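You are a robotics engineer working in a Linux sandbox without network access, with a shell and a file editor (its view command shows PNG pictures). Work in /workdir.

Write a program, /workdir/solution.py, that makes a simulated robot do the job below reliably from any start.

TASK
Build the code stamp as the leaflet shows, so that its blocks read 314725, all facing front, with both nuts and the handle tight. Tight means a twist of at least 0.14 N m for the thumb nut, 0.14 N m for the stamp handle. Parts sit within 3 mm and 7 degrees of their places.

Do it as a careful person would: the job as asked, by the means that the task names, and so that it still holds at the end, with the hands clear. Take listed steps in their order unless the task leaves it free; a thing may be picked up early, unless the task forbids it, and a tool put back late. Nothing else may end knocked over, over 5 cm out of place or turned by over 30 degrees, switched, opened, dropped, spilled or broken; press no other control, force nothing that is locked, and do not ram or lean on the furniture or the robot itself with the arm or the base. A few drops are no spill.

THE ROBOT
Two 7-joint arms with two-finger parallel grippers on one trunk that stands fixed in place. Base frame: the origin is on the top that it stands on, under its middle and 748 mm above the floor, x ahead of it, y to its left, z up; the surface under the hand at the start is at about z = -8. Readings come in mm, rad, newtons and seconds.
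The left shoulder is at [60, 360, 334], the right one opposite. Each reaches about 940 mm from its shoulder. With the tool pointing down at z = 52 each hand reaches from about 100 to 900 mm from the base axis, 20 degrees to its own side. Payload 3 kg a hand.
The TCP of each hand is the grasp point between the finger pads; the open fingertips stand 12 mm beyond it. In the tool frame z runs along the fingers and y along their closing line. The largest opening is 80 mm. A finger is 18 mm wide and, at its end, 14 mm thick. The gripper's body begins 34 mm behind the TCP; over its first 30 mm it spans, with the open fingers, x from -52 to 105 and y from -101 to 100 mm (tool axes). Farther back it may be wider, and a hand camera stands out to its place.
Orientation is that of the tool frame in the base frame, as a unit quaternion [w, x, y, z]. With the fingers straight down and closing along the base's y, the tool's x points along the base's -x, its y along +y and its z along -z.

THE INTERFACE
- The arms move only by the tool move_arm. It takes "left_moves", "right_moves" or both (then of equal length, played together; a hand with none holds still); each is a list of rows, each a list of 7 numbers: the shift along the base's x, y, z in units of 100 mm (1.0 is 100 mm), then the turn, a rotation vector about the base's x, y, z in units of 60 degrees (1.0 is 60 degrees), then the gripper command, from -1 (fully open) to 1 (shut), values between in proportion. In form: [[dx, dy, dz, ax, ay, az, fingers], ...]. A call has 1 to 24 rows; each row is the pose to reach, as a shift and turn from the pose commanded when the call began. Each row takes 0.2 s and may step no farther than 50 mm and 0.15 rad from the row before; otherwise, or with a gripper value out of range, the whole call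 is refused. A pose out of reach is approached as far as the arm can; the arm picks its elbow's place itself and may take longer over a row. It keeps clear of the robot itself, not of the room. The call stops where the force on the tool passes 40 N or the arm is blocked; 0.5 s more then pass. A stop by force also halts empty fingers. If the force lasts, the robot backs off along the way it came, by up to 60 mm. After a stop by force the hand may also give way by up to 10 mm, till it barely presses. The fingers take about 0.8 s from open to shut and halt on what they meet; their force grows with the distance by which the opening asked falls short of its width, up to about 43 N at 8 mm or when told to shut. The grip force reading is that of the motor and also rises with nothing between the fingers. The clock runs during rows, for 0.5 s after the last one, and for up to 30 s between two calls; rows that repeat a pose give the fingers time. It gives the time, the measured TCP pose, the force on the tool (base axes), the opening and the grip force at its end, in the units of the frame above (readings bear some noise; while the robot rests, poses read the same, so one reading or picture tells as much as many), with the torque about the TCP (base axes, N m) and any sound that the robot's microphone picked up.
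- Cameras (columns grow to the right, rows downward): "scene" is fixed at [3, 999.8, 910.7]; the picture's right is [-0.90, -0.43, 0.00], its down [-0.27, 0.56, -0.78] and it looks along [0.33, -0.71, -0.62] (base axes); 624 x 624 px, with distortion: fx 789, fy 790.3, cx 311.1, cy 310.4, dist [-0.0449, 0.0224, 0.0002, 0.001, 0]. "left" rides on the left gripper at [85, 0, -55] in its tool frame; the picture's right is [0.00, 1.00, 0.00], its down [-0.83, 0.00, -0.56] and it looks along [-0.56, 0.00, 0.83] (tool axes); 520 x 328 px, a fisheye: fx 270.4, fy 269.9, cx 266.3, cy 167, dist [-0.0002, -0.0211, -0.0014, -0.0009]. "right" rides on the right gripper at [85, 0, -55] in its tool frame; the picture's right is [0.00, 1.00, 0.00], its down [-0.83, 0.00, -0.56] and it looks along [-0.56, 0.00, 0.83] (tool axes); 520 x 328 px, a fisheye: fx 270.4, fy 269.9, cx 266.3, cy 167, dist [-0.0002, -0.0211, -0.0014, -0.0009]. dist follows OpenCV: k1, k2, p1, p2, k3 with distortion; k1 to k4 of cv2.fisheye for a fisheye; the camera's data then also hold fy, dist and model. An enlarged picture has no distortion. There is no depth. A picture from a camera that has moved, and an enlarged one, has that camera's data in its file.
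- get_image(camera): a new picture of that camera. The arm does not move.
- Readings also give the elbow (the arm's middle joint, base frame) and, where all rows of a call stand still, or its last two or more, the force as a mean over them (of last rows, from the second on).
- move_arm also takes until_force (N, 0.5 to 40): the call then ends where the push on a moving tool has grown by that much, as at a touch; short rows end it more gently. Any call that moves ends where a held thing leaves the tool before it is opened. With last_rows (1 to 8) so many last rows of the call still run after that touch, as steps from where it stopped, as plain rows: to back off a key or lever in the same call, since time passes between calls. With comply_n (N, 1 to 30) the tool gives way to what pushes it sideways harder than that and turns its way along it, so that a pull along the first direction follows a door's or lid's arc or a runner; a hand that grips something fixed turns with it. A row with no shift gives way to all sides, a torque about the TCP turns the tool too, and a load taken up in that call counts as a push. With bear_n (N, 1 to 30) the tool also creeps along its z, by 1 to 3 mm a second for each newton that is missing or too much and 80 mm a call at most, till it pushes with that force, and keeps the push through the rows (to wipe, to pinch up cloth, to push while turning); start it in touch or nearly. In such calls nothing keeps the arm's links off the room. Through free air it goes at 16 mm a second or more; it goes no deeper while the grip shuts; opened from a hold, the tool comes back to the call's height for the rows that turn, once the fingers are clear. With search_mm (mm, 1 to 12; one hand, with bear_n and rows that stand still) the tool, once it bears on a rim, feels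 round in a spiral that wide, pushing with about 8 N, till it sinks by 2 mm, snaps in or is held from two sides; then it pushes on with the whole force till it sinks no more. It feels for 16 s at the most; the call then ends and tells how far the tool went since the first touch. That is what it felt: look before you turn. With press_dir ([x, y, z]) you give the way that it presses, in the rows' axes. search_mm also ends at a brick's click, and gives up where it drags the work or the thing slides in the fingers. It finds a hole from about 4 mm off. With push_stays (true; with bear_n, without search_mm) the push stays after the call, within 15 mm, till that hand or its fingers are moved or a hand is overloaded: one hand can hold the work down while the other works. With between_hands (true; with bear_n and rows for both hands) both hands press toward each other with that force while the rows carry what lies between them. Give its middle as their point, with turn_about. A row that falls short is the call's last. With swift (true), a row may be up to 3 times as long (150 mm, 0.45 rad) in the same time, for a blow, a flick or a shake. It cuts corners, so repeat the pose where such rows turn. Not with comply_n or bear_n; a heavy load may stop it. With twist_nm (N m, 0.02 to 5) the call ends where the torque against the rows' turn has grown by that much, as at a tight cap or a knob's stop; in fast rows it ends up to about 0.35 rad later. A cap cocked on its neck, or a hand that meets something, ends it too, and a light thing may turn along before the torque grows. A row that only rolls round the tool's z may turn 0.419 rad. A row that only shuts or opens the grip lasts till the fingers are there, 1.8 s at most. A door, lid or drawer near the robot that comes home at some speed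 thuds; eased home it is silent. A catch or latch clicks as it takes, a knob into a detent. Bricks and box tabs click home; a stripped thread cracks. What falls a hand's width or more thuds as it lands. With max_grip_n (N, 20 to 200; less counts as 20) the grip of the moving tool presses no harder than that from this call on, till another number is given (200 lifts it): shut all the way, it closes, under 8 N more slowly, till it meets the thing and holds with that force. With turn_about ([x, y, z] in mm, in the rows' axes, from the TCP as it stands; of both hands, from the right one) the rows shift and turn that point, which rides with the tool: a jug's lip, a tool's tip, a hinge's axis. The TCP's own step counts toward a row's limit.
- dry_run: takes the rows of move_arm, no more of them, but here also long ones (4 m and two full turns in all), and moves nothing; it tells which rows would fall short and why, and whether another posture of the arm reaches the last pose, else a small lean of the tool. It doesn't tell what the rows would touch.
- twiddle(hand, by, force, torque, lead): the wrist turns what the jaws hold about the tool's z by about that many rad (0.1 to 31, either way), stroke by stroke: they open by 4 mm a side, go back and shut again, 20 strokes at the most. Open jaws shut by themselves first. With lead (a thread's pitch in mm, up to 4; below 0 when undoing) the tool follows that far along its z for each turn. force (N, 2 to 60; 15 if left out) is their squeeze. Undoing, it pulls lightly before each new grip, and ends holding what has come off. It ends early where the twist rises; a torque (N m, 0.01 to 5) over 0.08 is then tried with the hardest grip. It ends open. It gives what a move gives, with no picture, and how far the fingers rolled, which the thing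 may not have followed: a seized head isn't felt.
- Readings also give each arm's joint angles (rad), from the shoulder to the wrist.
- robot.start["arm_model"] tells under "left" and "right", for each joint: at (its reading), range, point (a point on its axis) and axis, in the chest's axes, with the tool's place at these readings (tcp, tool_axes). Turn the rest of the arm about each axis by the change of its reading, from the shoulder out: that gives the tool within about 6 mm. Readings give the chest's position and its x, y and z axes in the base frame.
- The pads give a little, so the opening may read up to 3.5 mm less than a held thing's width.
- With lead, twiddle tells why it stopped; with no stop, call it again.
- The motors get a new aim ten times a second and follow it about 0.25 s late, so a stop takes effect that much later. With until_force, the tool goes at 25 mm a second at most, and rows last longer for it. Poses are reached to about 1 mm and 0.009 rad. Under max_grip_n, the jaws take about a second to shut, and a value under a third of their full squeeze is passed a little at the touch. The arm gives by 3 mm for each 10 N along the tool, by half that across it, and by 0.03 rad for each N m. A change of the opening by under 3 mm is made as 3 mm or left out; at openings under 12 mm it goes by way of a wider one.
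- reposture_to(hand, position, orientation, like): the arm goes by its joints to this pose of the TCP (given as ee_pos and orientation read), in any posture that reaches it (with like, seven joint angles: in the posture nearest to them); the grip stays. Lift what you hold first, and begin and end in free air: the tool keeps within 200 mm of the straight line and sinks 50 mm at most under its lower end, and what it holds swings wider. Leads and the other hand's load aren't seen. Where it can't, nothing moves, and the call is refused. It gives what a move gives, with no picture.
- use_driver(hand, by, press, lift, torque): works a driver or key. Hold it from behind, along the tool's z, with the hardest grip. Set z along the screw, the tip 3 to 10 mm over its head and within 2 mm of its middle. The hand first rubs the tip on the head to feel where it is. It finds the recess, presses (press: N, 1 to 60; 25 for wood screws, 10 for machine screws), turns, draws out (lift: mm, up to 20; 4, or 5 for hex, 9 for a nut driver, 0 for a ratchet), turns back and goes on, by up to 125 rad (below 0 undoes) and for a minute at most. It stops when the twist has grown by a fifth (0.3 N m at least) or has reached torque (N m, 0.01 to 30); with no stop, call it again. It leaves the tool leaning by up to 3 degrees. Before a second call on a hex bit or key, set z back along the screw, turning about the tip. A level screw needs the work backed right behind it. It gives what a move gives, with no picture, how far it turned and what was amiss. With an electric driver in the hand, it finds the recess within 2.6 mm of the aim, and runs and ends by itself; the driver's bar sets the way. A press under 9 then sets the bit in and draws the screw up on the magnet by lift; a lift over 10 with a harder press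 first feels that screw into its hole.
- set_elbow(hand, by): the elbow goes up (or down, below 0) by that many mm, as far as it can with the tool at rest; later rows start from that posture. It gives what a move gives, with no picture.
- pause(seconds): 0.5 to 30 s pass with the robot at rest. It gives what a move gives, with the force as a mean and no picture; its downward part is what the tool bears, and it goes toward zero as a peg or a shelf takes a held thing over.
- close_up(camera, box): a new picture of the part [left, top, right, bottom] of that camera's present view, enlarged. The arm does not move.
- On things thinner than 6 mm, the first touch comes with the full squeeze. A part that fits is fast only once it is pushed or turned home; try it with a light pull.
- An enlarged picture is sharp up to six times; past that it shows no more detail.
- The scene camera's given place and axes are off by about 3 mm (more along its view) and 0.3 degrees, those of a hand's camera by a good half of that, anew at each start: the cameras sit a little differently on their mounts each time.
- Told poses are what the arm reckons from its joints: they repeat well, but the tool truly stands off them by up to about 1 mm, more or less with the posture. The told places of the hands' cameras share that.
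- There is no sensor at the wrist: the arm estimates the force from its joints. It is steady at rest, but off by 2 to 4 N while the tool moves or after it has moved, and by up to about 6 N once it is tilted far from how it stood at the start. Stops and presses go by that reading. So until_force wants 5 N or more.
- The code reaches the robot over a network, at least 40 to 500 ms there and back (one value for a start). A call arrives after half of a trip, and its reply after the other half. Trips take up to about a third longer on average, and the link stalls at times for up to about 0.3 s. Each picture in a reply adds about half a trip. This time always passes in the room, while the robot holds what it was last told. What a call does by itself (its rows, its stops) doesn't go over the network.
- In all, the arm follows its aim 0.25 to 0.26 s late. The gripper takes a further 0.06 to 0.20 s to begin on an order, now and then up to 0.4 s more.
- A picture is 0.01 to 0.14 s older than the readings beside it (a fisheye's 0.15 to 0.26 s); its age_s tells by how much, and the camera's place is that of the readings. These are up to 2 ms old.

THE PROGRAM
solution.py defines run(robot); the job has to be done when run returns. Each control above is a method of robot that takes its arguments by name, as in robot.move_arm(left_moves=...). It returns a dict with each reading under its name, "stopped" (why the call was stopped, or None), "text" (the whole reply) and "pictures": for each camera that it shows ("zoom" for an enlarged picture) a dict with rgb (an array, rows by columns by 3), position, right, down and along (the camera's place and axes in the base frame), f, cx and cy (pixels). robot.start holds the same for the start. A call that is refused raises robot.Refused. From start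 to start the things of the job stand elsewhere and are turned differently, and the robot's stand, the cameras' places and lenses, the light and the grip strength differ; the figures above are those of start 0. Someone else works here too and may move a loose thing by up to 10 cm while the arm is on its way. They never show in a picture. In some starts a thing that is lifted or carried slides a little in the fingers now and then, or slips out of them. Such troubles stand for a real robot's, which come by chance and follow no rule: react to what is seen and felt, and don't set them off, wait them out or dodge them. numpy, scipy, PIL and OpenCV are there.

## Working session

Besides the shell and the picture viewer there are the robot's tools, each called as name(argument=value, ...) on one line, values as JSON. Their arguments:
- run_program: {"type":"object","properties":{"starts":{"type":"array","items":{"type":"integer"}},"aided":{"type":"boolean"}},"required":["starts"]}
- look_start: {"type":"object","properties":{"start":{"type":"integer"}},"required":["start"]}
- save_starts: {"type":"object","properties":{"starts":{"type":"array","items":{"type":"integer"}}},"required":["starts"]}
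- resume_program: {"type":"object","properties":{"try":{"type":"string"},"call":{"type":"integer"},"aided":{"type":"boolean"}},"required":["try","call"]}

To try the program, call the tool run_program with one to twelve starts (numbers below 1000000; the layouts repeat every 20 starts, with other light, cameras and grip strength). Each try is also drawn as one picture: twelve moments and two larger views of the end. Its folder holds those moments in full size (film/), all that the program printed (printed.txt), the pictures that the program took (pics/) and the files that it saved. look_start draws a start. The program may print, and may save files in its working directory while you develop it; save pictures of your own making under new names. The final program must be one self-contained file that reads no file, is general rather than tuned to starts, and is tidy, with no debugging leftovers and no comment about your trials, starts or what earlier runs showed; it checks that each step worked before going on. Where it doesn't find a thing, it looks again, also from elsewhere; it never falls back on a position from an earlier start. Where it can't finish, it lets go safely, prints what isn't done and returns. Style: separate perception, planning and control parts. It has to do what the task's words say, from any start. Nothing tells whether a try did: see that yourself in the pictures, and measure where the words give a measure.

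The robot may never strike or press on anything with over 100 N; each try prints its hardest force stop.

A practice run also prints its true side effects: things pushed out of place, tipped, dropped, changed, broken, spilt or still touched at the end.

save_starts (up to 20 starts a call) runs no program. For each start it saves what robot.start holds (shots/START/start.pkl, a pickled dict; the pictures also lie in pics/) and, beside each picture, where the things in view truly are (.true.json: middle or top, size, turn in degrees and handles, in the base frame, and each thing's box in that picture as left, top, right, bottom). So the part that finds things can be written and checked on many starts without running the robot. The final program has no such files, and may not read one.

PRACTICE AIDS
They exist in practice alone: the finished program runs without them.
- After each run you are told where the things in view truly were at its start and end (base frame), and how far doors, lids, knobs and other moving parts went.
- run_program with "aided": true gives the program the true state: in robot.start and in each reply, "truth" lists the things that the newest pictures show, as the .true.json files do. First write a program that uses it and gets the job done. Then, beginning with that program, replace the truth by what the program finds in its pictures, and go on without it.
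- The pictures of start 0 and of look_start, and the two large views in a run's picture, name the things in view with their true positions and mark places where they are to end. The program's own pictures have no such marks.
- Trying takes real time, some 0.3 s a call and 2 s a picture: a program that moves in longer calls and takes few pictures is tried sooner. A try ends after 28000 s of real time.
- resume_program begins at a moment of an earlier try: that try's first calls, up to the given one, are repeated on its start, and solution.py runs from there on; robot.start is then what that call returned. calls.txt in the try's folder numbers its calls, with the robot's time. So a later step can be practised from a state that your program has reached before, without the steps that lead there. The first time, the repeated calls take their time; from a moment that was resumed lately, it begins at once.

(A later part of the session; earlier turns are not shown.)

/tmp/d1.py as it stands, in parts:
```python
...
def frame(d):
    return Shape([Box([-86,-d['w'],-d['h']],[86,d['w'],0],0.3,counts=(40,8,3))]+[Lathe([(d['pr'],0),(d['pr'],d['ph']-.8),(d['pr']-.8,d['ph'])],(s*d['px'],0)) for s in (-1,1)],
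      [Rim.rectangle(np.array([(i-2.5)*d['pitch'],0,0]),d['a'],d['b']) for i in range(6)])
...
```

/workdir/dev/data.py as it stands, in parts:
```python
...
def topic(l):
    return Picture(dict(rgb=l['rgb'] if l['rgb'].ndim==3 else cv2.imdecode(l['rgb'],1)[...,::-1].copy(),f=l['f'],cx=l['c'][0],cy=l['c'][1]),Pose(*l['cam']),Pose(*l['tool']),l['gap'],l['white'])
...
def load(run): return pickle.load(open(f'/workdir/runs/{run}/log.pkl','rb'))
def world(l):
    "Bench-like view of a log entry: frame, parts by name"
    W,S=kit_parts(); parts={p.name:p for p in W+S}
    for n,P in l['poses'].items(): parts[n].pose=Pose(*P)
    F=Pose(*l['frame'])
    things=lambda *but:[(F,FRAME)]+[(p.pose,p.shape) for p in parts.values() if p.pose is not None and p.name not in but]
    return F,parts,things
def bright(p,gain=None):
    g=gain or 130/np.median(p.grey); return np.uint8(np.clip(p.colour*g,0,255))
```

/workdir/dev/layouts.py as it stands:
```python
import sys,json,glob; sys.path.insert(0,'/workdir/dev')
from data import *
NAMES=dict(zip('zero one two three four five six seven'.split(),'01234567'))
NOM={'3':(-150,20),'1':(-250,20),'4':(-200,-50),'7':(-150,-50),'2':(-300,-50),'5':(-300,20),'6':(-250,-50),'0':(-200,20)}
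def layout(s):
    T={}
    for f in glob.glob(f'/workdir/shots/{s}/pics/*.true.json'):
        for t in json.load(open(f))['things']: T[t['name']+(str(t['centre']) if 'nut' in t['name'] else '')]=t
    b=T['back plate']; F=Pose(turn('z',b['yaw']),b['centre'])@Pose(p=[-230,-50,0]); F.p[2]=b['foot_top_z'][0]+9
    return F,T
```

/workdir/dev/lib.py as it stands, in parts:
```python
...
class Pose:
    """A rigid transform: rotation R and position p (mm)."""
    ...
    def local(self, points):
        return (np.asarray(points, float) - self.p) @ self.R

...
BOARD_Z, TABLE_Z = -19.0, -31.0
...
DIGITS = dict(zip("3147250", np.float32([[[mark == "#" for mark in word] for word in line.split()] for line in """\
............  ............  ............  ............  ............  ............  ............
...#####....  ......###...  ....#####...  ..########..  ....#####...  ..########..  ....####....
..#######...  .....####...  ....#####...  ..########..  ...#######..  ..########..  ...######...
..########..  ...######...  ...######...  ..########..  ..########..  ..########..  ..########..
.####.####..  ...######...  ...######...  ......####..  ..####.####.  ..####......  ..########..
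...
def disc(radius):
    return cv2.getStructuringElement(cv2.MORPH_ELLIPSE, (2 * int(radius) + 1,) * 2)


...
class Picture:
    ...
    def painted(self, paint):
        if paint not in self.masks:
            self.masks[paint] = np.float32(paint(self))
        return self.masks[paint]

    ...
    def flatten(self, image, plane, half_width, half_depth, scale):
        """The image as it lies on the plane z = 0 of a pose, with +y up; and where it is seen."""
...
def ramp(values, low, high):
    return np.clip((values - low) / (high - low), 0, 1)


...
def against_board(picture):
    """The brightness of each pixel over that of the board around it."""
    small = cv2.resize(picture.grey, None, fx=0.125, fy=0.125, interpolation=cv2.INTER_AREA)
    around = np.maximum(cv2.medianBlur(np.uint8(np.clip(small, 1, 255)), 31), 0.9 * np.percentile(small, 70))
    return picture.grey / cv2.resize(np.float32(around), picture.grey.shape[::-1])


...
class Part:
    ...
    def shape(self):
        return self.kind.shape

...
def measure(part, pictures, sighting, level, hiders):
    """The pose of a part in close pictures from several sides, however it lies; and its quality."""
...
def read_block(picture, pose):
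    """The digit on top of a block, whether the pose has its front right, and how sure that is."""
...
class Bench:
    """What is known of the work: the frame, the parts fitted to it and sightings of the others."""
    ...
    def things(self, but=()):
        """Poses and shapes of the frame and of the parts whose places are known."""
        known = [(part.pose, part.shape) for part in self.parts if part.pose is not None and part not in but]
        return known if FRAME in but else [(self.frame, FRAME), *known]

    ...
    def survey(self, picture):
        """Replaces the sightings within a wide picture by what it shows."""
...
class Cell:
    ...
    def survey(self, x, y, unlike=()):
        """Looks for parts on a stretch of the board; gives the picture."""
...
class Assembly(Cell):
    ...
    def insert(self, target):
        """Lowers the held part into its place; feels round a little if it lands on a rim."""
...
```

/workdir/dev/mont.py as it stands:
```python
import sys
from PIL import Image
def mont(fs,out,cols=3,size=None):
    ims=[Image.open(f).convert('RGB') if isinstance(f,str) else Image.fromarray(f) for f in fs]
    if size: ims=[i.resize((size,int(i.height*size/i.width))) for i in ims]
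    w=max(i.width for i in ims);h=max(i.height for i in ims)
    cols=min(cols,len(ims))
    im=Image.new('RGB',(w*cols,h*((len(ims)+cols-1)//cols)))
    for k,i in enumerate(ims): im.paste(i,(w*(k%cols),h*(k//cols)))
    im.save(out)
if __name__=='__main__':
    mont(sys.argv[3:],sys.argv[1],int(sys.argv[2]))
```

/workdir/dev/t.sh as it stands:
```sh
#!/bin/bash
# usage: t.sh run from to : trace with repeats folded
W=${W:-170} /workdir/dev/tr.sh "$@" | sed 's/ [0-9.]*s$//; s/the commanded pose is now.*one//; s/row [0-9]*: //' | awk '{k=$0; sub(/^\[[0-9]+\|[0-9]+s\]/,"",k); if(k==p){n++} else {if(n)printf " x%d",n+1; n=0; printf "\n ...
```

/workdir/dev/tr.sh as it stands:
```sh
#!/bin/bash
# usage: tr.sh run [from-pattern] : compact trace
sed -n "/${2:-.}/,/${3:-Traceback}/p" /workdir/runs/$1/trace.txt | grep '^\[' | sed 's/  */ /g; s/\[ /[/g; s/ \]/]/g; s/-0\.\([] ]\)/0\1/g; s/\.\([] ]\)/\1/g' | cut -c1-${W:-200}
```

View /tmp/m.png

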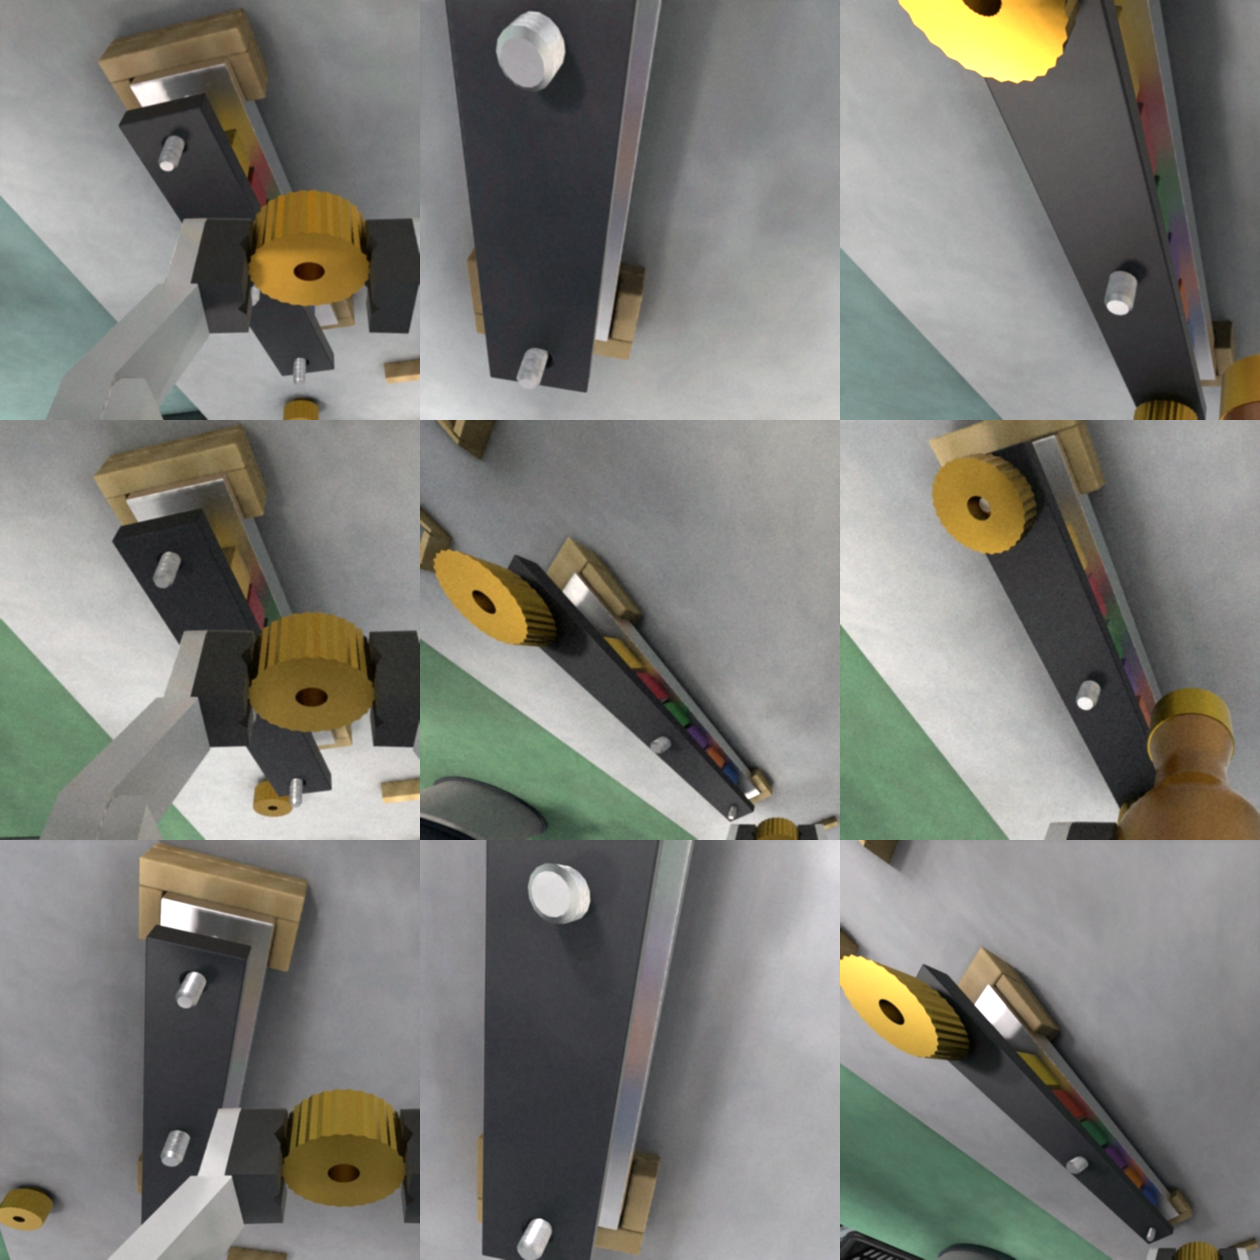

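```bash
cd /workdir && W=330 dev/t.sh 035_start77 | grep -v "measure_held\|feel\|measure_seat" | head -60
```

```text
[2|4s] ODD set_elbow {'right hand out of reach, approached as far as the arm can': 'row 1'}
[2|4s] raise_elbow right [0.202 -0.565 -0.176 1.854 -0.098 1.845 0.03]
[29|41s] calibrate left [314 6.2 29.1][-0.1 0.3 -83.3] mount[-2.01 2.49 1.34]
[34|45s] survey #5 [240 0] plate[229 50 0]t1 b nut[203 -33 -12]t1 b nut[159 -40 -12]t1 andle[295 -40 17]t1
[37|58s] ODD set_elbow {'left hand out of reach, approached as far as the arm can': 'row 1'}
[37|58s] raise_elbow left [-0.443 -0.576 0.213 1.859 0.119 1.843 -0.232]
[60|90s] calibrate right [313.7 5.3 29.7][0 0 -83.2] mount[0.49 -0.48 -1.96]
[65|94s] survey #10 [0 0] ock 3[-151 21 -3]t4 ock 4[-405 -69 -10]t90 ock 7[-151 -50 -4]t3 ock 2[-321 -46 -7]t91 plate[228 50 -2]t1 b nut[205 -31 -14]t1 b nut[160 -39 -13]t0 andle[294 -40 15]t1 ock 6[-256 -47 -4]t2
[70|107s] survey #11 [-240 0] ock 3[-150 19 -2]t1 ock 1[-250 20 -3]t1 ock 4[-205 -47 -3]t174 ock 7[-150 -50 -4]t1 ock 2[-300 -50 -3]t2 ock 5[-301 20 -3]t1 plate[228 50 -2]t1 b nut[205 -31 -14]t1 b nut[160 -39 -13]t0 andle[294 -40 15]t1 ock 6[-250 -51 -3]t3 ock 0[-199 19 -3]t0
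[70|107s] ===== 1 install block 3
[78|124s] measure#13 block 3 [-150.3 19.7 -2.6][0 0 -180] q0.64
[80|124s] plan right j[0.3 0.8] final=True cost0.0 w24 pick97.0,[0 0 0] place97.0,[0 0 0] target[-50 0 -0.9][0 0 0]
[85|131s] remeasure#14 [-150.5 19.8 -2.9][0.1 0.3 0.1] d[0.1 0.2 -0.4] q0.94
[102|156s] remeasure#17 [-50.2 0.5 -0.7][0.1 0.2 -0.1] d[0.3 -0.2 0] q0.99
[102|156s] ===== 2 install block 1
[110|164s] measure#19 block 1 [-250 19.7 -2.5][0 0 -179.9] q0.67
[115|172s] survey #20 [-50 0] ock 1[-251 21 -3]t2 ock 4[-202 -48 -4]t2 ock 7[-151 -50 -4]t2 ock 5[-303 24 -4]t1 plate[229 50 -2]t1 b nut[205 -33 -13]t1 b nut[161 -39 -14]t1 andle[294 -40 15]t1 ock 6[-266 -46 -3]t178
[123|186s] measure#22 block 1 [-250 19.6 -2.3][0 0 -179.8] q0.77
[125|186s] plan right j[0.5 0.9] final=True cost0.0 w24 pick97.0,[0 0 0] place97.0,[0 0 0] target[-30 0 -0.9][0 0 0]
[130|192s] remeasure#23 [-250.3 19.5 -2.7][0 0.1 0.1] d[-0.1 0.3 -0.4] q0.84
[147|218s] remeasure#26 [-30 -0.8 -0.7][0 -1 0.1] d[-0.2 -0.3 0.2] q0.93
[147|218s] ===== 3 install block 4
[155|226s] measure#28 block 4 [-199.6 -51 -2.7][0 0 0] q0.73
[157|226s] plan right j[0.4 0.9] final=True cost0.1 w24 pick97.0,[0 0 0] place97.0,[0 0 0] target[-10 0 -0.9][0 0 0]
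[162|232s] remeasure#29 [-200.3 -51 -3.4][0 -0.5 0.2] d[-0.1 0.6 -0.7] q0.88
[179|258s] remeasure#32 [-9.3 0 -0.9][0 -1.2 -0.2] d[0 -0.6 0.1] q0.98
[179|258s] ===== 4 install block 7
[187|265s] measure#34 block 7 [-150.3 -49.9 -3.3][-0.1 -0.1 -180] q0.78
[189|265s] plan right j[0.3 0.9] final=True cost0.0 w24 pick97.0,[0 0 0] place97.0,[0 0 0] target[10 0 -0.9][0 0 0]
[194|271s] remeasure#35 [-150.3 -50.1 -2.9][0.2 -0.4 0.1] d[-0.3 0 0.4] q0.88
[211|297s] remeasure#38 [10.4 0.3 -0.9][0.1 -1.1 0.3] d[0.1 0.1 -0.2] q0.96
[211|297s] ===== 5 install block 2
[216|303s] survey #39 [11 1] plate[228 50 -2]t1 b nut[204 -32 -14]t1 b nut[160 -40 -13]t1 andle[294 -40 14]t1
[221|310s] survey #40 [0 0] ock 5[-318 27 -10]t93 plate[228 50 -2]t1 b nut[160 -39 -13]t7 b nut[204 -33 -14]t2 andle[294 -40 14]t1
[224|320s] raise_elbow right [-2.531 0.635 2.744 1.85 -0.25 1.876 0.202]
[229|326s] survey #41 [0 -110] ock 2[-84 8 -10]t91 ock 5[-318 27 -10]t93 plate[228 50 -2]t1 b nut[159 -42 -13]t3 andle[294 -40 14]t1
[232|335s] raise_elbow left [-0.429 -0.567 0.206 1.852 0.113 1.85 -0.223]
[241|346s] measure#43 block 2 [-84.3 10.1 -11.2][-108.6 -89.6 18.7] q0.00
[246|355s] survey #44 [0 120] ock 5[-318 27 -10]t93 plate[228 50 -2]t1 b nut[159 -42 -13]t3 andle[294 -40 14]t1
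[249|364s] raise_elbow right [-2.601 0.616 2.777 1.848 -0.218 1.873 0.168]
[254|371s] survey #45 [240 0] ock 5[-318 27 -10]t93 plate[228 50 -2]t1 b nut[202 -33 -13]t0 b nut[158 -40 -14]t0 andle[293 -40 15]t1
[257|382s] raise_elbow left [-0.457 -0.572 0.218 1.852 0.127 1.852 -0.237]
[263|390s] survey #46 [-240 0] ock 2[-301 -50 -3]t3 ock 5[-301 20 -3]t2 plate[228 50 -2]t1 b nut[202 -33 -13]t0 b nut[158 -40 -14]t0 andle[293 -40 15]t1 ock 6[-253 -49 -3]t9 ock 0[-200 20 -3]t0
[264|390s] dry would meet the other arm
[267|401s] SETBACK the right arm was stopped: fell short
[268|401s] dry would meet the other arm x12
[289|418s] measure#48 block 2 [-300.2 -50.3 -2.9][0.1 0.1 -0.3] q0.74
[290|418s] dry would meet the other arm x68
[357|418s] SETBACK the right hand finds no way to move it
[361|439s] raise_elbow right [-0.56 -0.583 0.283 1.847 0.157 1.859 -0.276]
[367|446s] dry would meet the robot's body
[372|457s] measure#50 block 2 [-299.5 -49.8 -1.7][0.1 0.1 -0.7] q0.53
[374|457s] plan left j[2.6 -2] final=False cost5.0 w24 pick-84.0,[0 40 0] place-80.0,[0 40 0] target[60 75 -3][0.1 0.1 3.2]
[379|468s] remeasure#51 [-299.7 -50.5 -2.5][0.5 -0.1 0.1] d[-0.7 0 -0.8] q0.93
[399|496s] measure#54 block 2 [60.8 75.7 -3.7][0.1 0.1 2.9] q0.83
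[401|496s] plan left j[2 -1.2] final=True cost0.0 w24 pick-80.0,[0 0 0] place-83.0,[0 0 0] target[30 0 -0.9][0 0 0]
[406|503s] remeasure#55 [60.6 75.6 -3.4][-0.1 -0.8 2.8] d[-0.1 0.2 0.3] q0.93
[433|542s] remeasure#60 [30.5 0.3 -1.6][0 -1 0] d[-0.2 0.3 0.8] q0.90
[433|542s] ===== 6 install block 5
```

```bash
cd /workdir && python3 - <<'E'
import sys; sys.path.insert(0,'dev')
from data import *
for r in ('035_start77','035_start71','035_start67'):
  Lg=load(r); b=None; print(r)
  for k,l in enumerate(Lg[:12]):
    if l['tag']=='survey':
        b=b or Bench(None); b.frame=Pose(*l['frame']); old=list(b.sightings); b.survey(topic(l))
        print(k,' '.join(f"{p.name[-5:]}{b.frame.local(P(p.shape.middle)).round().astype(int)[:2]}t{P.tilt:.0f}q{q*100:.0f}{'*' if P is p.pose else ''}" for q,p,P in b.sightings))
E
```

```text
035_start77
5 ock 3[157 -40]t3q42 ock 3[198 -34]t3q47 plate[229  50]t1q77* b nut[ 82 -14]t1q48 b nut[159 -40]t1q85 b nut[203 -33]t1q86* b nut[ 82 -14]t1q48 b nut[159 -40]t1q85* b nut[203 -33]t1q86 andle[ 78 -14]t2q44 andle[295 -40]t1q90*
10 plate[228  50]t1q77* andle[294 -40]t1q90* ock 3[201 -36]t1q46 ock 3[159 -39]t178q52 ock 3[-151   21]t4q75* ock 4[-211  -45]t93q63* ock 4[-397  -69]t178q58 ock 7[-151  -50]t3q64* ock 2[-322  -46]t92q58* b nut[205 -31]t1q94* b nut[160 -39]t0q76 b nut[-157   25]t91q60 b nut[205 -31]t1q94 b nut[160 -39]t0q76* b nut[-157   25]t91q60 andle[ 84 -16]t2q49 ock 6[-256  -47]t2q52*
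11 plate[228  50]t1q77* andle[294 -40]t1q90* ock 3[201 -36]t1q46 ock 3[159 -39]t178q52 b nut[205 -31]t1q94* b nut[160 -39]t0q76 b nut[205 -31]t1q94 b nut[160 -39]t0q76* andle[ 84 -16]t2q49 ock 3[-150   19]t1q91* ock 1[-250   20]t1q83* ock 4[-205  -47]t174q73* ock 7[-150  -50]t1q78* ock 2[-300  -50]t2q79* ock 5[-301   20]t1q77* b nut[-88  13]t92q43 b nut[-149   22]t0q59 b nut[-88  13]t92q43 b nut[-149   22]t0q59 andle[-82 -17]t3q44 ock 6[-250  -51]t3q74* ock 0[-199   19]t0q62*
035_start71
5 ock 3[158 -41]t4q45 plate[230  49]t1q80* b nut[160 -40]t1q88* b nut[220 -41]t0q76 b nut[160 -40]t1q88 b nut[220 -41]t0q76* andle[296 -41]t1q90*
10 plate[231  49]t1q80* andle[297 -42]t1q90* ock 3[159 -39]t178q43 ock 3[-152   20]t3q74* ock 4[-248 -132]t90q49 ock 4[-213  -46]t93q55* ock 7[-152  -50]t2q57* b nut[220 -40]t2q88* b nut[159 -40]t2q69 b nut[-170   32]t177q66 b nut[220 -40]t2q88 b nut[159 -40]t2q69* b nut[-170   32]t177q66 andle[ 83 -15]t3q43
11 plate[231  49]t1q80* andle[297 -42]t1q90* ock 3[159 -39]t178q43 b nut[220 -40]t2q88* b nut[159 -40]t2q69 b nut[220 -40]t2q88 b nut[159 -40]t2q69* andle[ 83 -15]t3q43 ock 3[-150   19]t1q85* ock 1[-251   20]t2q63* ock 4[-200  -49]t5q70* ock 7[-153  -48]t173q69* ock 2[-301  -50]t3q74* ock 5[-321   20]t1q75* b nut[-89  13]t92q47 b nut[-151   20]t96q63 b nut[-312  -46]t180q62 b nut[-89  13]t92q47 b nut[-151   20]t96q63 b nut[-312  -46]t180q62 andle[-82 -16]t3q43 ock 0[-200   20]t0q68*
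035_start67
5 ock 3[159 -40]t178q46 ock 3[217 -39]t178q47 ock 2[330 -31]t89q48* b nut[ 83 -14]t1q52 b nut[160 -40]t2q79* b nut[220 -40]t1q79 b nut[ 83 -14]t1q52 b nut[160 -40]t2q79 b nut[220 -40]t1q79* andle[ 81 -15]t2q48 andle[297 -39]t1q88*
10 ock 3[217 -41]t178q47 ock 2[330 -32]t89q48 b nut[220 -41]t1q79 b nut[220 -41]t1q79 andle[297 -41]t1q88* ock 3[-150   19]t3q72* ock 1[-267  -49]t89q45 ock 1[-265   25]t88q60* ock 4[-213  -49]t94q62* ock 7[-151  -51]t4q71* ock 2[-321  -52]t4q64* plate[222  50]t1q58* b nut[160 -40]t1q100* b nut[-167   26]t4q83 b nut[-332  -49]t179q51 b nut[160 -40]t1q100 b nut[-167   26]t4q83* b nut[-332  -49]t179q51 andle[ 88 -12]t5q44 andle[-322  -50]t1q55
11 ock 3[217 -41]t178q47 ock 2[330 -32]t89q48 b nut[220 -41]t1q79 b nut[220 -41]t1q79* andle[297 -41]t1q88* plate[222  50]t1q58* b nut[160 -40]t1q100* b nut[160 -40]t1q100 andle[ 88 -12]t5q44 ock 3[-150   21]t1q82* ock 1[-250   21]t1q68* ock 1[-250  -49]t1q51 ock 4[-200  -49]t1q68* ock 7[-150  -49]t1q69* ock 2[-300  -49]t1q85* ock 5[-301   20]t3q74* b nut[-83  13]t0q49 b nut[-150   20]t90q64 b nut[-83  13]t0q49 b nut[-150   20]t90q64 andle[-82  10]t2q47
```

```bash
cd /workdir && python3 - <<'E'
import sys; sys.path.insert(0,'dev')
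from data import *
Lg=load('035_start77'); ims=[]
for k in (18,21):
    l=Lg[k]; F,parts,things=world(l); p=parts[l['part']]; pics=[topic(l),topic(Lg[k+1])]
    pose,q=measure(p,pics,p.pose,F([0,0,BOARD_Z])[2],things(p.name))
    print([read_block(pc,pose) for pc in pics])
    ims+=[bright(pc) for pc in pics]
mont(ims,'/tmp/m.png',4,320)
E
time python3 dev/ptest.py 1 '035_start*'
```

```text
[('1', False, np.float32(0.6722659)), ('7', False, np.float32(0.24740595))]
[('1', False, np.float32(0.88068044)), ('1', False, np.float32(0.4717312))]
62 3:82 1:74 4:71 7:74 2:80 5:71 B:69 L:99 R:93!e82 H:90 6:57!e7 0:67
     3:74r86 1:75!e5r86 4:75!e4r91
65 3:85 1:78 4:66 7:69 2:69 5:66 B:77 L:84 R:78 H:90 6:81 0:63
     3:75r83 1:77r88 4:79r88 7:78r93 2:74r92 5:84r93 B:74 L:92 R:93 H:82
67 3:82 1:68 4:68 7:69 2:85 5:74 B:58!e8 L:100 R:79 H:88 6:MISS 0:MISS
     3:76r87 1:71r94 4:73r93 7:75r96 2:85r93 5:82r95 B:84 L:82 R:90
68 3:85 1:76 4:79 7:76 2:85 5:70 B:83 L:100 R:94 H:89 6:77 0:64
     3:81r84 1:87r97 4:81r82 7:78r92 2:60!e4r91 5:80r94 B:69 L:96!e4 R:95 H:73
69 3:91 1:72 4:71 7:73 2:77 5:73 B:91 L:99 R:87 H:89 6:74 0:69
     3:74r89 1:74r94 4:76r94 7:74r96 2:72r92 5:76r95 B:94 L:92
70 3:81 1:75 4:71 7:81 2:78 5:65 B:74 L:97 R:85 H:87 6:75 0:67
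     3:77r82 1:69r90 4:75r93 7:74r95 2:64r93 5:82r94 B:63t7 L:51!e4
71 3:85 1:63 4:70 7:69 2:74 5:75 B:80 L:88 R:69 H:90 6:MISS 0:68
     3:72r81 1:60r92 4:71r86 7:75r91 2:69r85 5:67r89
76 3:83 1:65 4:74!e5 7:74 2:73!e5 5:65 B:67 L:99 R:90 H:87 6:52!e11 0:64
     3:73r84 1:69!e5r94 4:64!e5r91 7:76r95 2:73!e4r86 5:74!e6r94 B:79 L:94 R:92!e54 H:80
77 3:91 1:83 4:73 7:78 2:79 5:77 B:77 L:94 R:76 H:90 6:74 0:62
     3:64r78 1:67r67 4:73r85 7:78r88 2:1!e251t112r12!7y55 5:84r94 B:22!e34t40 L:86 R:91
79 3:92 1:59 4:81 7:75 2:82 5:76 B:76!e8 L:96 R:74 H:89 6:MISS 0:66
     3:81r86 1:72r93 4:77r92 7:71r95 2:78r91 5:78r94 B:78 L:90 R:92 H:82
real	2m56.832s
user	5m41.786s
sys	0m0.558s
```

View /tmp/m.png

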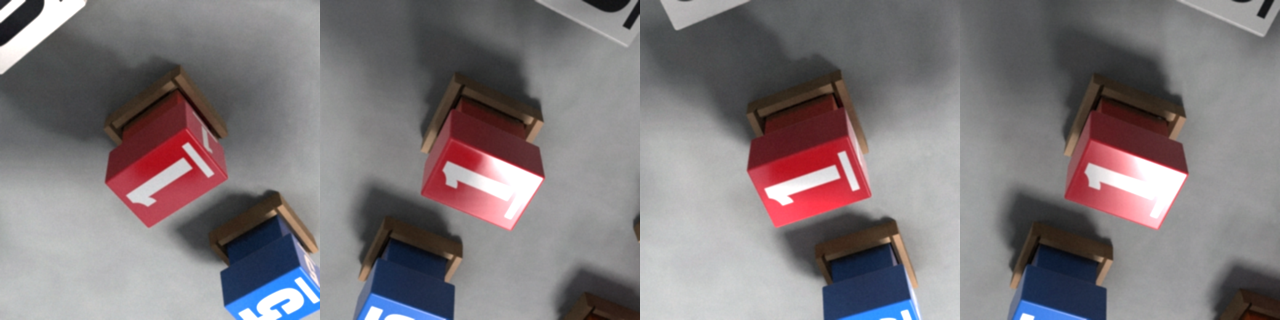

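```bash
cd /workdir && cat > dev/tops.py <<'E'
import sys,glob; sys.path.insert(0,'dev')
from layouts import *
cv2.setNumThreads(1)
def one(run):
    try: Lg=load(run)
    except Exception: return []
    out=[]
    for k in range(1,len(Lg)-1):
        l,n=Lg[k],Lg[k+1]
        if l['tag']=='inspect' and Lg[k-1]['tag']=='inspect' and n['tag']=='reach_round' and 'block' in str(n.get('part')):
            P=Pose(*n['poses'][n['part']])
            if P.tilt>20: continue
            for m in (Lg[k-1],l,n):
                pc=topic(m); out.append((run,k,n['part'][-1],pc.flatten(pc.colour,P@Pose(p=[0,0,16]),7.5,11.5,4)[0]))
    return out
if __name__=='__main__':
    o=[t for r in sorted(glob.glob('runs/03[2-9]*')+glob.glob('runs/0[4-9]*')) for t in one(r[5:])]
    pickle.dump(o,open('/tmp/tops.pkl','wb')); print(len(o))
    o.sort(key=lambda t:t[2]); mont([np.uint8(np.clip(t[3],0,255)) for t in o[:240]],'/tmp/m.png',24)
E
python3 dev/tops.py
```

```text
240
```

View /tmp/m.png

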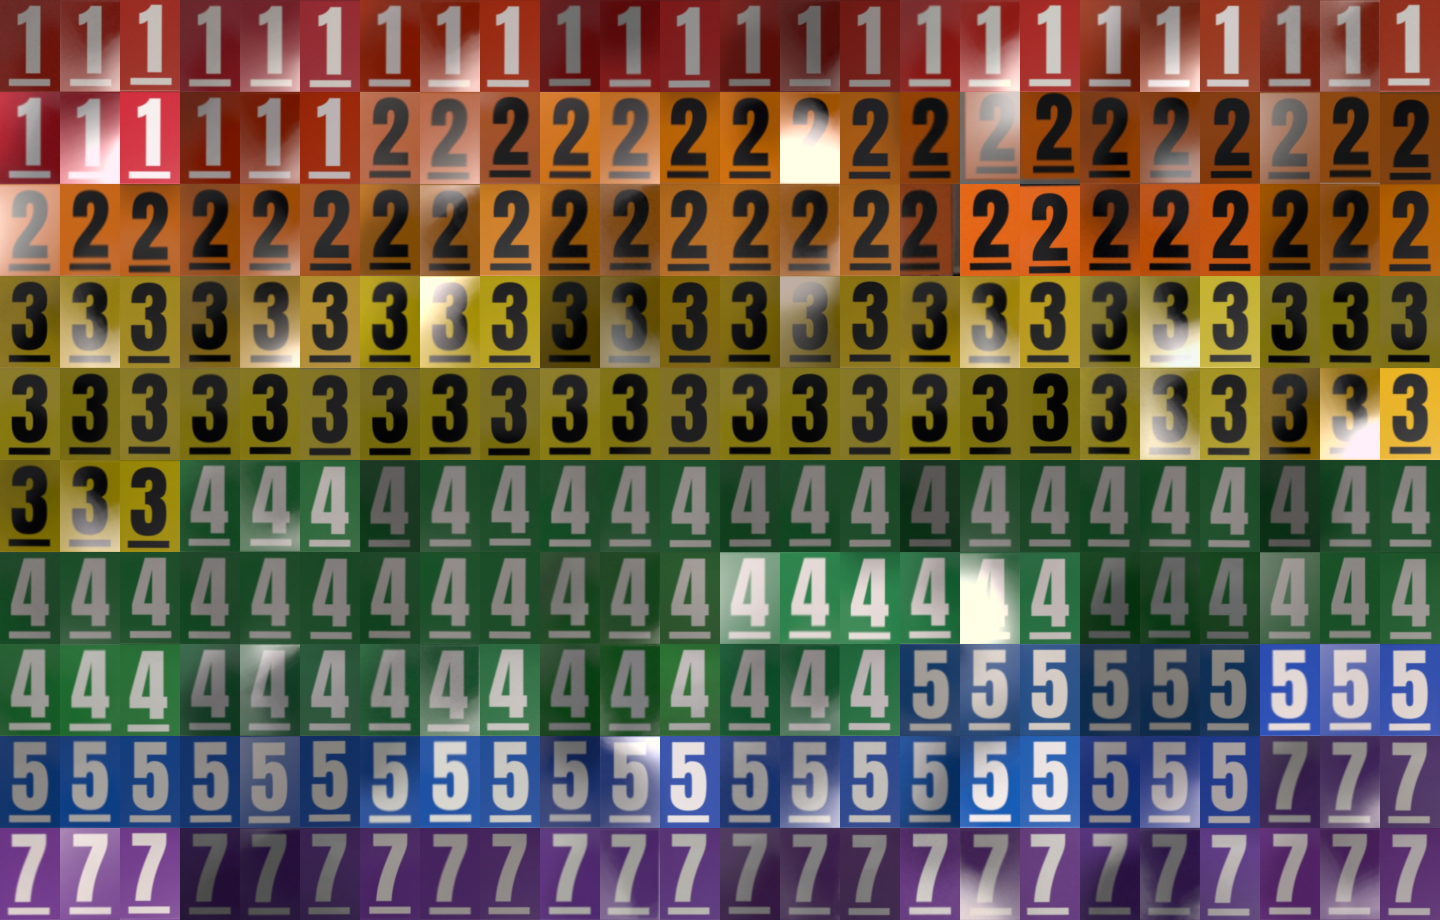

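```bash
cd /workdir && python3 - <<'E'
import sys; sys.path.insert(0,'dev')
from data import *
o=pickle.load(open('/tmp/tops.pkl','rb'))
def old(top):
    ground = np.median(np.vstack([top[:, :4], top[:, -4:]]).reshape(-1, 3), axis=0)
    return np.float32(np.linalg.norm(top / top.sum(-1, keepdims=True).clip(1) - ground / ground.sum(), axis=-1))
def new(top,c=8):
    ch=np.ptp(top,axis=-1); return 1-(ch+c)/(cv2.morphologyEx(ch,cv2.MORPH_CLOSE,disc(12))+c)
def new2(top,c=0.01):
    ch=np.ptp((top/255)**2.2,axis=-1); return 1-(ch+c)/(cv2.morphologyEx(ch,cv2.MORPH_CLOSE,disc(12))+c)
for f in (old,new,new2):
    S=[];Mg=[]
    for r,k,d,top in o:
        ink=f(top)
        sc={(g,fw):cv2.matchTemplate(ink,cv2.resize(gl if fw else gl[::-1,::-1],None,fx=4,fy=4),cv2.TM_CCOEFF_NORMED).max() for g,gl in DIGITS.items() for fw in (True,False)}
        t=sc.pop((d,True)); S.append(t); Mg.append(t-max(sc.values()))
    S=np.array(S);Mg=np.array(Mg)
    print(f.__name__,np.sort(S)[:14].round(2),np.median(S).round(2),'wrong',[(round(float(s-m),2)) for s,m in zip(S,Mg) if m<0],'margin',np.sort(Mg[S>.6])[:5].round(2), 'third',np.sort(S[2::3])[:4].round(2))
E
W=250 dev/t.sh 035_start77 "===== 7" "===== 8"; W=250 dev/t.sh 035_start70 "===== 7" "===== 8" | head -30
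```

```text
old [-0.01  0.14  0.17  0.22  0.23  0.25  0.25  0.27  0.28  0.31  0.32  0.34  0.34  0.34] 0.92 wrong [0.36, 0.3, 0.3, 0.06, 0.21, 0.29, 0.19, 0.39, 0.33, 0.34, 0.42, 0.47] margin [0.1  0.11 0.12 0.12 0.13] third [0.72 0.86 0.89 0.9 ]
new [0.41 0.51 0.6  0.74 0.78 0.78 0.82 0.84 0.84 0.89 0.89 0.9  0.91 0.91] 0.95 wrong [0.64] margin [0.08 0.15 0.16 0.16 0.17] third [0.74 0.91 0.92 0.92]
new2 [0.26 0.52 0.59 0.62 0.73 0.79 0.8  0.84 0.84 0.85 0.86 0.86 0.86 0.86] 0.94 wrong [0.29, 0.65] margin [0.06 0.07 0.15 0.16 0.16] third [0.73 0.86 0.87 0.88]

[469|594s] ===== 7 install back plate
[472|600s] raise_elbow right [-2.604 0.611 2.779 1.845 -0.213 1.878 0.169]
[481|612s] measure#68 back plate [193.5 39.5 29.2][-8.8 50.5 157] q0.27
[486|635s] survey #69 [50 -1] plate[222 49 -1]t2 b nut[201 -33 -13]t3 b nut[157 -40 -13]t3 andle[292 -41 15]t2 ock 6[-252 -50 -3]t9 ock 0[-199 20 -3]t0
[494|648s] measure#71 back plate [229.6 49.3 -3.2][-0.1 -0.1 179.7] q0.21
[499|667s] survey #72 [0 0] plate[220 49 -1]t2 b nut[157 -41 -13]t4 andle[292 -41 15]t2 ock 6[-252 -50 -3]t9 ock 0[-201 21 -3]t0
[507|679s] measure#74 back plate [221.3 49.4 -4.8][-9.4 -0.7 179.8] q0.26
[512|703s] survey #75 [0 -110] plate[222 32 0]t1 b nut[157 -40 -13]t4 b nut[77 -19 -6]t88 andle[292 -41 15]t2 ock 6[-252 -50 -3]t9 ock 0[-201 21 -3]t0
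[520|717s] measure#77 back plate [215.8 30.6 12.7][-11.6 27.6 155.3] q0.21
[525|738s] survey #78 [0 120] plate[226 49 0]t2 b nut[157 -40 -13]t4 b nut[199 -34 -12]t2 andle[292 -41 15]t2 ock 6[-252 -50 -3]t9 ock 0[-201 21 -3]t0
[533|753s] measure#80 back plate [229.5 49.4 -3.4][-0.1 -0.1 179.7] q0.35
[538|773s] survey #81 [240 0] plate[229 49 -1]t2 b nut[204 -34 -14]t1 b nut[159 -41 -14]t2 andle[295 -41 13]t1 ock 6[-252 -50 -3]t9 ock 0[-201 21 -3]t0
[546|786s] measure#83 back plate [229.6 49.5 -3.2][-0.1 -0.1 179.7] q0.35
[551|805s] survey #84 [240 -110] plate[229 49 -1]t1 b nut[204 -33 -14]t1 b nut[159 -40 -14]t1 andle[296 -40 13]t2 ock 6[-252 -50 -3]t9 ock 0[-201 21 -3]t0
[559|817s] measure#86 back plate [229.4 49.4 -3.2][-0.1 -0.1 179.7] q0.38
[564|836s] survey #87 [240 120] b nut[203 -35 -15]t1 b nut[159 -42 -14]t1 andle[296 -40 13]t2 ock 6[-252 -50 -3]t9 ock 0[-201 21 -3]t0
[567|848s] raise_elbow left [0.492 -0.606 -0.339 1.848 -0.199 1.868 0.15]
[573|856s] survey #88 [-240 0] b nut[203 -35 -15]t1 b nut[159 -42 -14]t1 andle[296 -40 13]t2 ock 6[-249 -51 -2]t2 ock 0[-199 20 -3]t0
[578|865s] survey #89 [-240 -110] b nut[203 -35 -15]t1 b nut[159 -42 -14]t1 andle[296 -40 13]t2 ock 6[-248 -50 -2]t2 ock 0[-199 20 -3]t0
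[583|874s] survey #90 [-240 120] b nut[203 -35 -15]t1 b nut[159 -42 -14]t1 andle[296 -40 13]t2 ock 6[-249 -51 -3]t1 ock 0[-199 19 -3]t0
[588|883s] survey #91 [50 -1] plate[231 45 2]t7 b nut[161 -41 -13]t0 b nut[205 -34 -14]t0 andle[296 -40 13]t2 ock 6[-249 -51 -2]t2
[591|893s] raise_elbow right [-2.747 0.592 2.855 1.854 -0.164 1.854 0.11]
[600|906s] measure#93 back plate [229 49.9 -3.4][-0.1 -0.1 179.6] q0.82
[602|906s] plan left j[1.2 -0.1] final=True cost0.1 w28 pick-84.0,[0 0 0] place-83.0,[0 0 0] target[0 0 23][0 0 180]
[607|914s] remeasure#94 [229.4 49.8 -3.2][0 -0.3 179.8] d[0 -0.4 0.2] q0.92
[614|926s] measure_seat #95 [-1.2 -0.1 0][0 0 -0.5]
[618|929s] measure_held#96 d[-1 0.5 0.1][0 -0.9 0.4] q0.84 gap27.2
[621|938s] feel short 0.8 [0 0.3 0.7] F[1.1 -0.9 2] gap27.2 gf41.2
[625|942s] remeasure#97 [-0.4 -0.1 21.4][-0.1 -0.2 -179.8] d[-0.1 0 -0.3] q0.55
[625|942s] ===== 8 install left thumb nut

[289|394s] ===== 7 install back plate
[292|399s] raise_elbow right [-0.422 -0.571 0.201 1.855 0.115 1.847 -0.227]
[301|410s] measure#53 back plate [231.5 50.8 2.4][-0.1 -0.1 -180] q0.50
[303|410s] plan left j[-1.5 2.5] final=True cost0.0 w28 pick-87.0,[0 0 0] place-87.0,[0 0 0] target[0 0 23][0 0 180]
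[308|429s] remeasure#54 [232.3 51.1 -1][0.2 -0.2 -180] d[0.4 -0.8 -3.4] q0.93
[308|429s] SETBACK it isn't where it was
[316|437s] measure#56 back plate [231.4 50.5 2.7][-0.1 -0.1 -179.9] q0.43
[318|437s] plan left j[-1.5 2.5] final=True cost0.0 w28 pick-87.0,[0 0 0] place-87.0,[0 0 0] target[0 0 23][0 0 180]
[323|456s] remeasure#57 [232.4 51.3 -1.1][0.1 -0.3 180] d[0.8 -1 -3.9] q0.93
[323|456s] SETBACK it isn't where it was
[331|464s] measure#59 back plate [231.2 50.9 2.5][-0.1 -0.1 -180] q0.45
[333|464s] plan left j[-1.4 2.4] final=True cost0.0 w28 pick-87.0,[0 0 0] place-87.0,[0 0 0] target[0 0 23][0 0 180]
[338|482s] remeasure#60 [232.5 51.1 -1.2][0.1 -0.2 -180] d[0.3 -1.3 -3.7] q0.92
[338|482s] SETBACK it isn't where it was
[346|490s] measure#62 back plate [231.2 50.7 1.9][-0.1 -0.1 -180] q0.46
[348|490s] plan left j[-1.4 2.4] final=True cost0.0 w28 pick-87.0,[0 0 0] place-87.0,[0 0 0] target[0 0 23][0 0 180]
[353|508s] remeasure#63 [232.3 51.2 -0.9][0 -0.1 -180] d[0.5 -1.1 -2.9] q0.92
[353|508s] SETBACK it isn't where it was
[361|516s] measure#65 back plate [231.7 50.5 1.6][-9.6 -0.9 -179.7] q0.59
[363|516s] plan left j[-1.4 2.4] final=True cost2.8 w28 pick-87.0,[10 1 0] place-87.0,[0 0 0] target[0 0 23][0 0 180]
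[368|534s] remeasure#66 [232.3 50.8 -0.6][-1.3 -0.1 -180] d[0.3 -0.6 -2.2] q0.92
[375|546s] SETBACK the frame isn't where it was
[378|550s] move_arm 0 stopped in row 5 (left hand): the held thing left the tool; the commanded pose is now [1 74.6 33.8][-179.6 0.1 -180] 0.0
[385|558s] survey #68 [0 45] plate[-2 74 -3]t5 b nut[163 -37 -12]t1 b nut[223 -37 -12]t2 andle[-85 -9 16]t3 ock 6[-250 -49 -2]t3 ock 0[-199 22 -3]t0
[393|568s] measure#70 back plate [1 76.3 -8.6][-0.1 -0.1 -179.9] q0.57
[395|568s] plan left j[-1.4 2.2] final=True cost1.0 w28 pick-87.0,[0 0 0] place-87.0,[0 0 0] target[0 0 23][0 0 180]
[400|588s] remeasure#71 [1.3 76.1 -10.2][0.3 -0.4 -180] d[-0.1 -0.3 -1.6] q0.78
[405|596s] move_arm 0 stopped in row 4 (left hand): the held thing left the tool; the commanded pose is now [1.3 74.8 60.2][179.9 0.1 -179.8] 0.0
[405|596s] SETBACK the left arm was stopped: stopped in row 4 (left hand): the held thing left the tool; 
```

```bash
cd /workdir && python3 - <<'E'
import sys; sys.path.insert(0,'dev')
from data import *
Lg=load('035_start77'); ims=[]
for ks in ((67,68,70,71,69),(79,80,92,93,97)):
    pcs=[topic(Lg[k]) for k in ks]
    ims+=[bright(pc) for pc in pcs]+[np.uint8(np.dstack([pc.painted(black_paint)*255]*3)) for pc in pcs]
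mont(ims,'/tmp/m.png',5,280)
E
```

```text
(no output)
```

View /tmp/m.png

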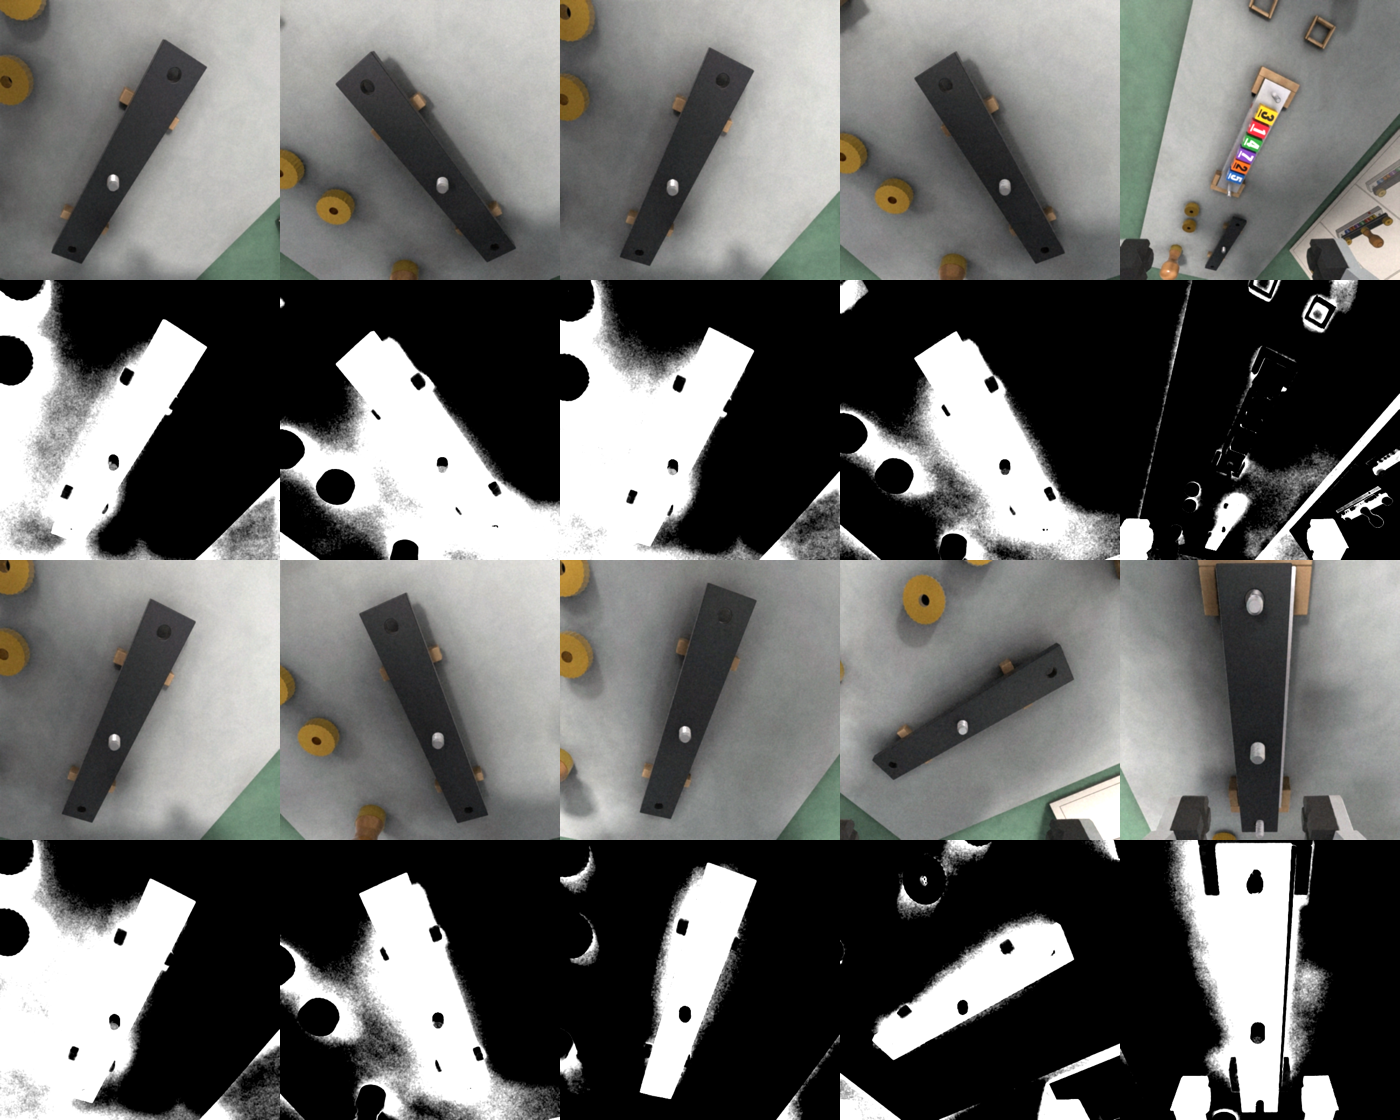

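```bash
cd /workdir && cat > dev/plates.py <<'E'
import sys,glob; sys.path.insert(0,'dev')
from layouts import *
o=[]
for r in sorted(glob.glob('runs/02[0-9]*')+glob.glob('runs/0[3-9]*')):
    try: Lg=load(r[5:])
    except Exception: continue
    if not isinstance(Lg,list) or not Lg or 'part' not in Lg[0]: continue
    for k,l in enumerate(Lg):
        if l.get('part')=='back plate' and l['tag']!='measure_seat' or (k==5 and l['tag']=='survey'): o.append((r[5:],k,l))
pickle.dump(o,open('/tmp/plates.pkl','wb')); print(len(o))
E
python3 dev/plates.py; python3 - <<'E'
import sys; sys.path.insert(0,'dev')
from data import *
from scipy.fft import dctn,idctn
o=pickle.load(open('/tmp/plates.pkl','rb'))
def reti(p,lo=.012,hi=.03):
    g=np.log(cv2.GaussianBlur(p.grey,(0,0),1.0)+5)
    dx,dy=np.diff(g,axis=1,append=g[:,-1:]),np.diff(g,axis=0,append=g[-1:])
    w=ramp(cv2.dilate(np.hypot(dx,dy),disc(2)),lo,hi)
    div=np.diff(dx*w,axis=1,prepend=0)+np.diff(dy*w,axis=0,prepend=0)
    ky,kx=(2*np.cos(np.pi*np.arange(n)/n)-2 for n in g.shape)
    u=idctn(dctn(div)/(ky[:,None]+kx-1e-9))
    return np.exp(u-np.median(u))
rows=[]
for r,k,l in o:
    if l['tag']=='survey' or 'back plate' not in (l['poses'] or {}): continue
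    p=topic(l); P=Pose(*l['poses']['back plate']); v,seen=p.flatten(np.float32(against_board(p)),P,75,8,.5)
    if seen.mean()>.3: rows.append((np.percentile(v[seen],80),r,k,l))
rows.sort(key=lambda t:-t[0]); print([(round(float(t[0]),2),t[1][-2:],t[2],t[3]['tag'][:3]) for t in rows[:24]], np.median([t[0] for t in rows]))
sel=[t[3] for t in rows[:10]]+[l for r,k,l in o if r=='035_start77' and k in (68,79,97,69)]
ims=[]
for h in (sel[:7],sel[7:]):
    ps=[topic(l) for l in h]
    ims+=[bright(p) for p in ps]+[np.uint8(np.dstack([p.painted(black_paint)*255]*3)) for p in ps]+[np.uint8(np.dstack([ramp(reti(p),.8,.62)*255]*3)) for p in ps]
mont(ims,'/tmp/m.png',7,200)
E
```

```text
134
[(0.66, '68', 53, 'ins'), (0.6, 't4', 1, 'ins'), (0.6, '77', 77, 'ins'), (0.58, '79', 49, 'ins'), (0.58, '77', 76, 'ins'), (0.56, '76', 54, 'ins'), (0.55, '47', 25, 'bui'), (0.54, '52', 25, 'bui'), (0.48, '68', 54, 'rea'), (0.48, '76', 55, 'rea'), (0.47, '70', 56, 'ins'), (0.46, '70', 76, 'ins'), (0.46, '59', 25, 'bui'), (0.45, '70', 59, 'ins'), (0.45, '69', 49, 'ins'), (0.44, '70', 65, 'ins'), (0.44, '21', 49, 'ins'), (0.44, '79', 50, 'rea'), (0.44, '45', 24, 'bui'), (0.44, '68', 52, 'ins'), (0.44, '70', 77, 'rea'), (0.44, '79', 53, 'con'), (0.44, '67', 61, 'con'), (0.44, '70', 62, 'ins')] 0.37998506
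```

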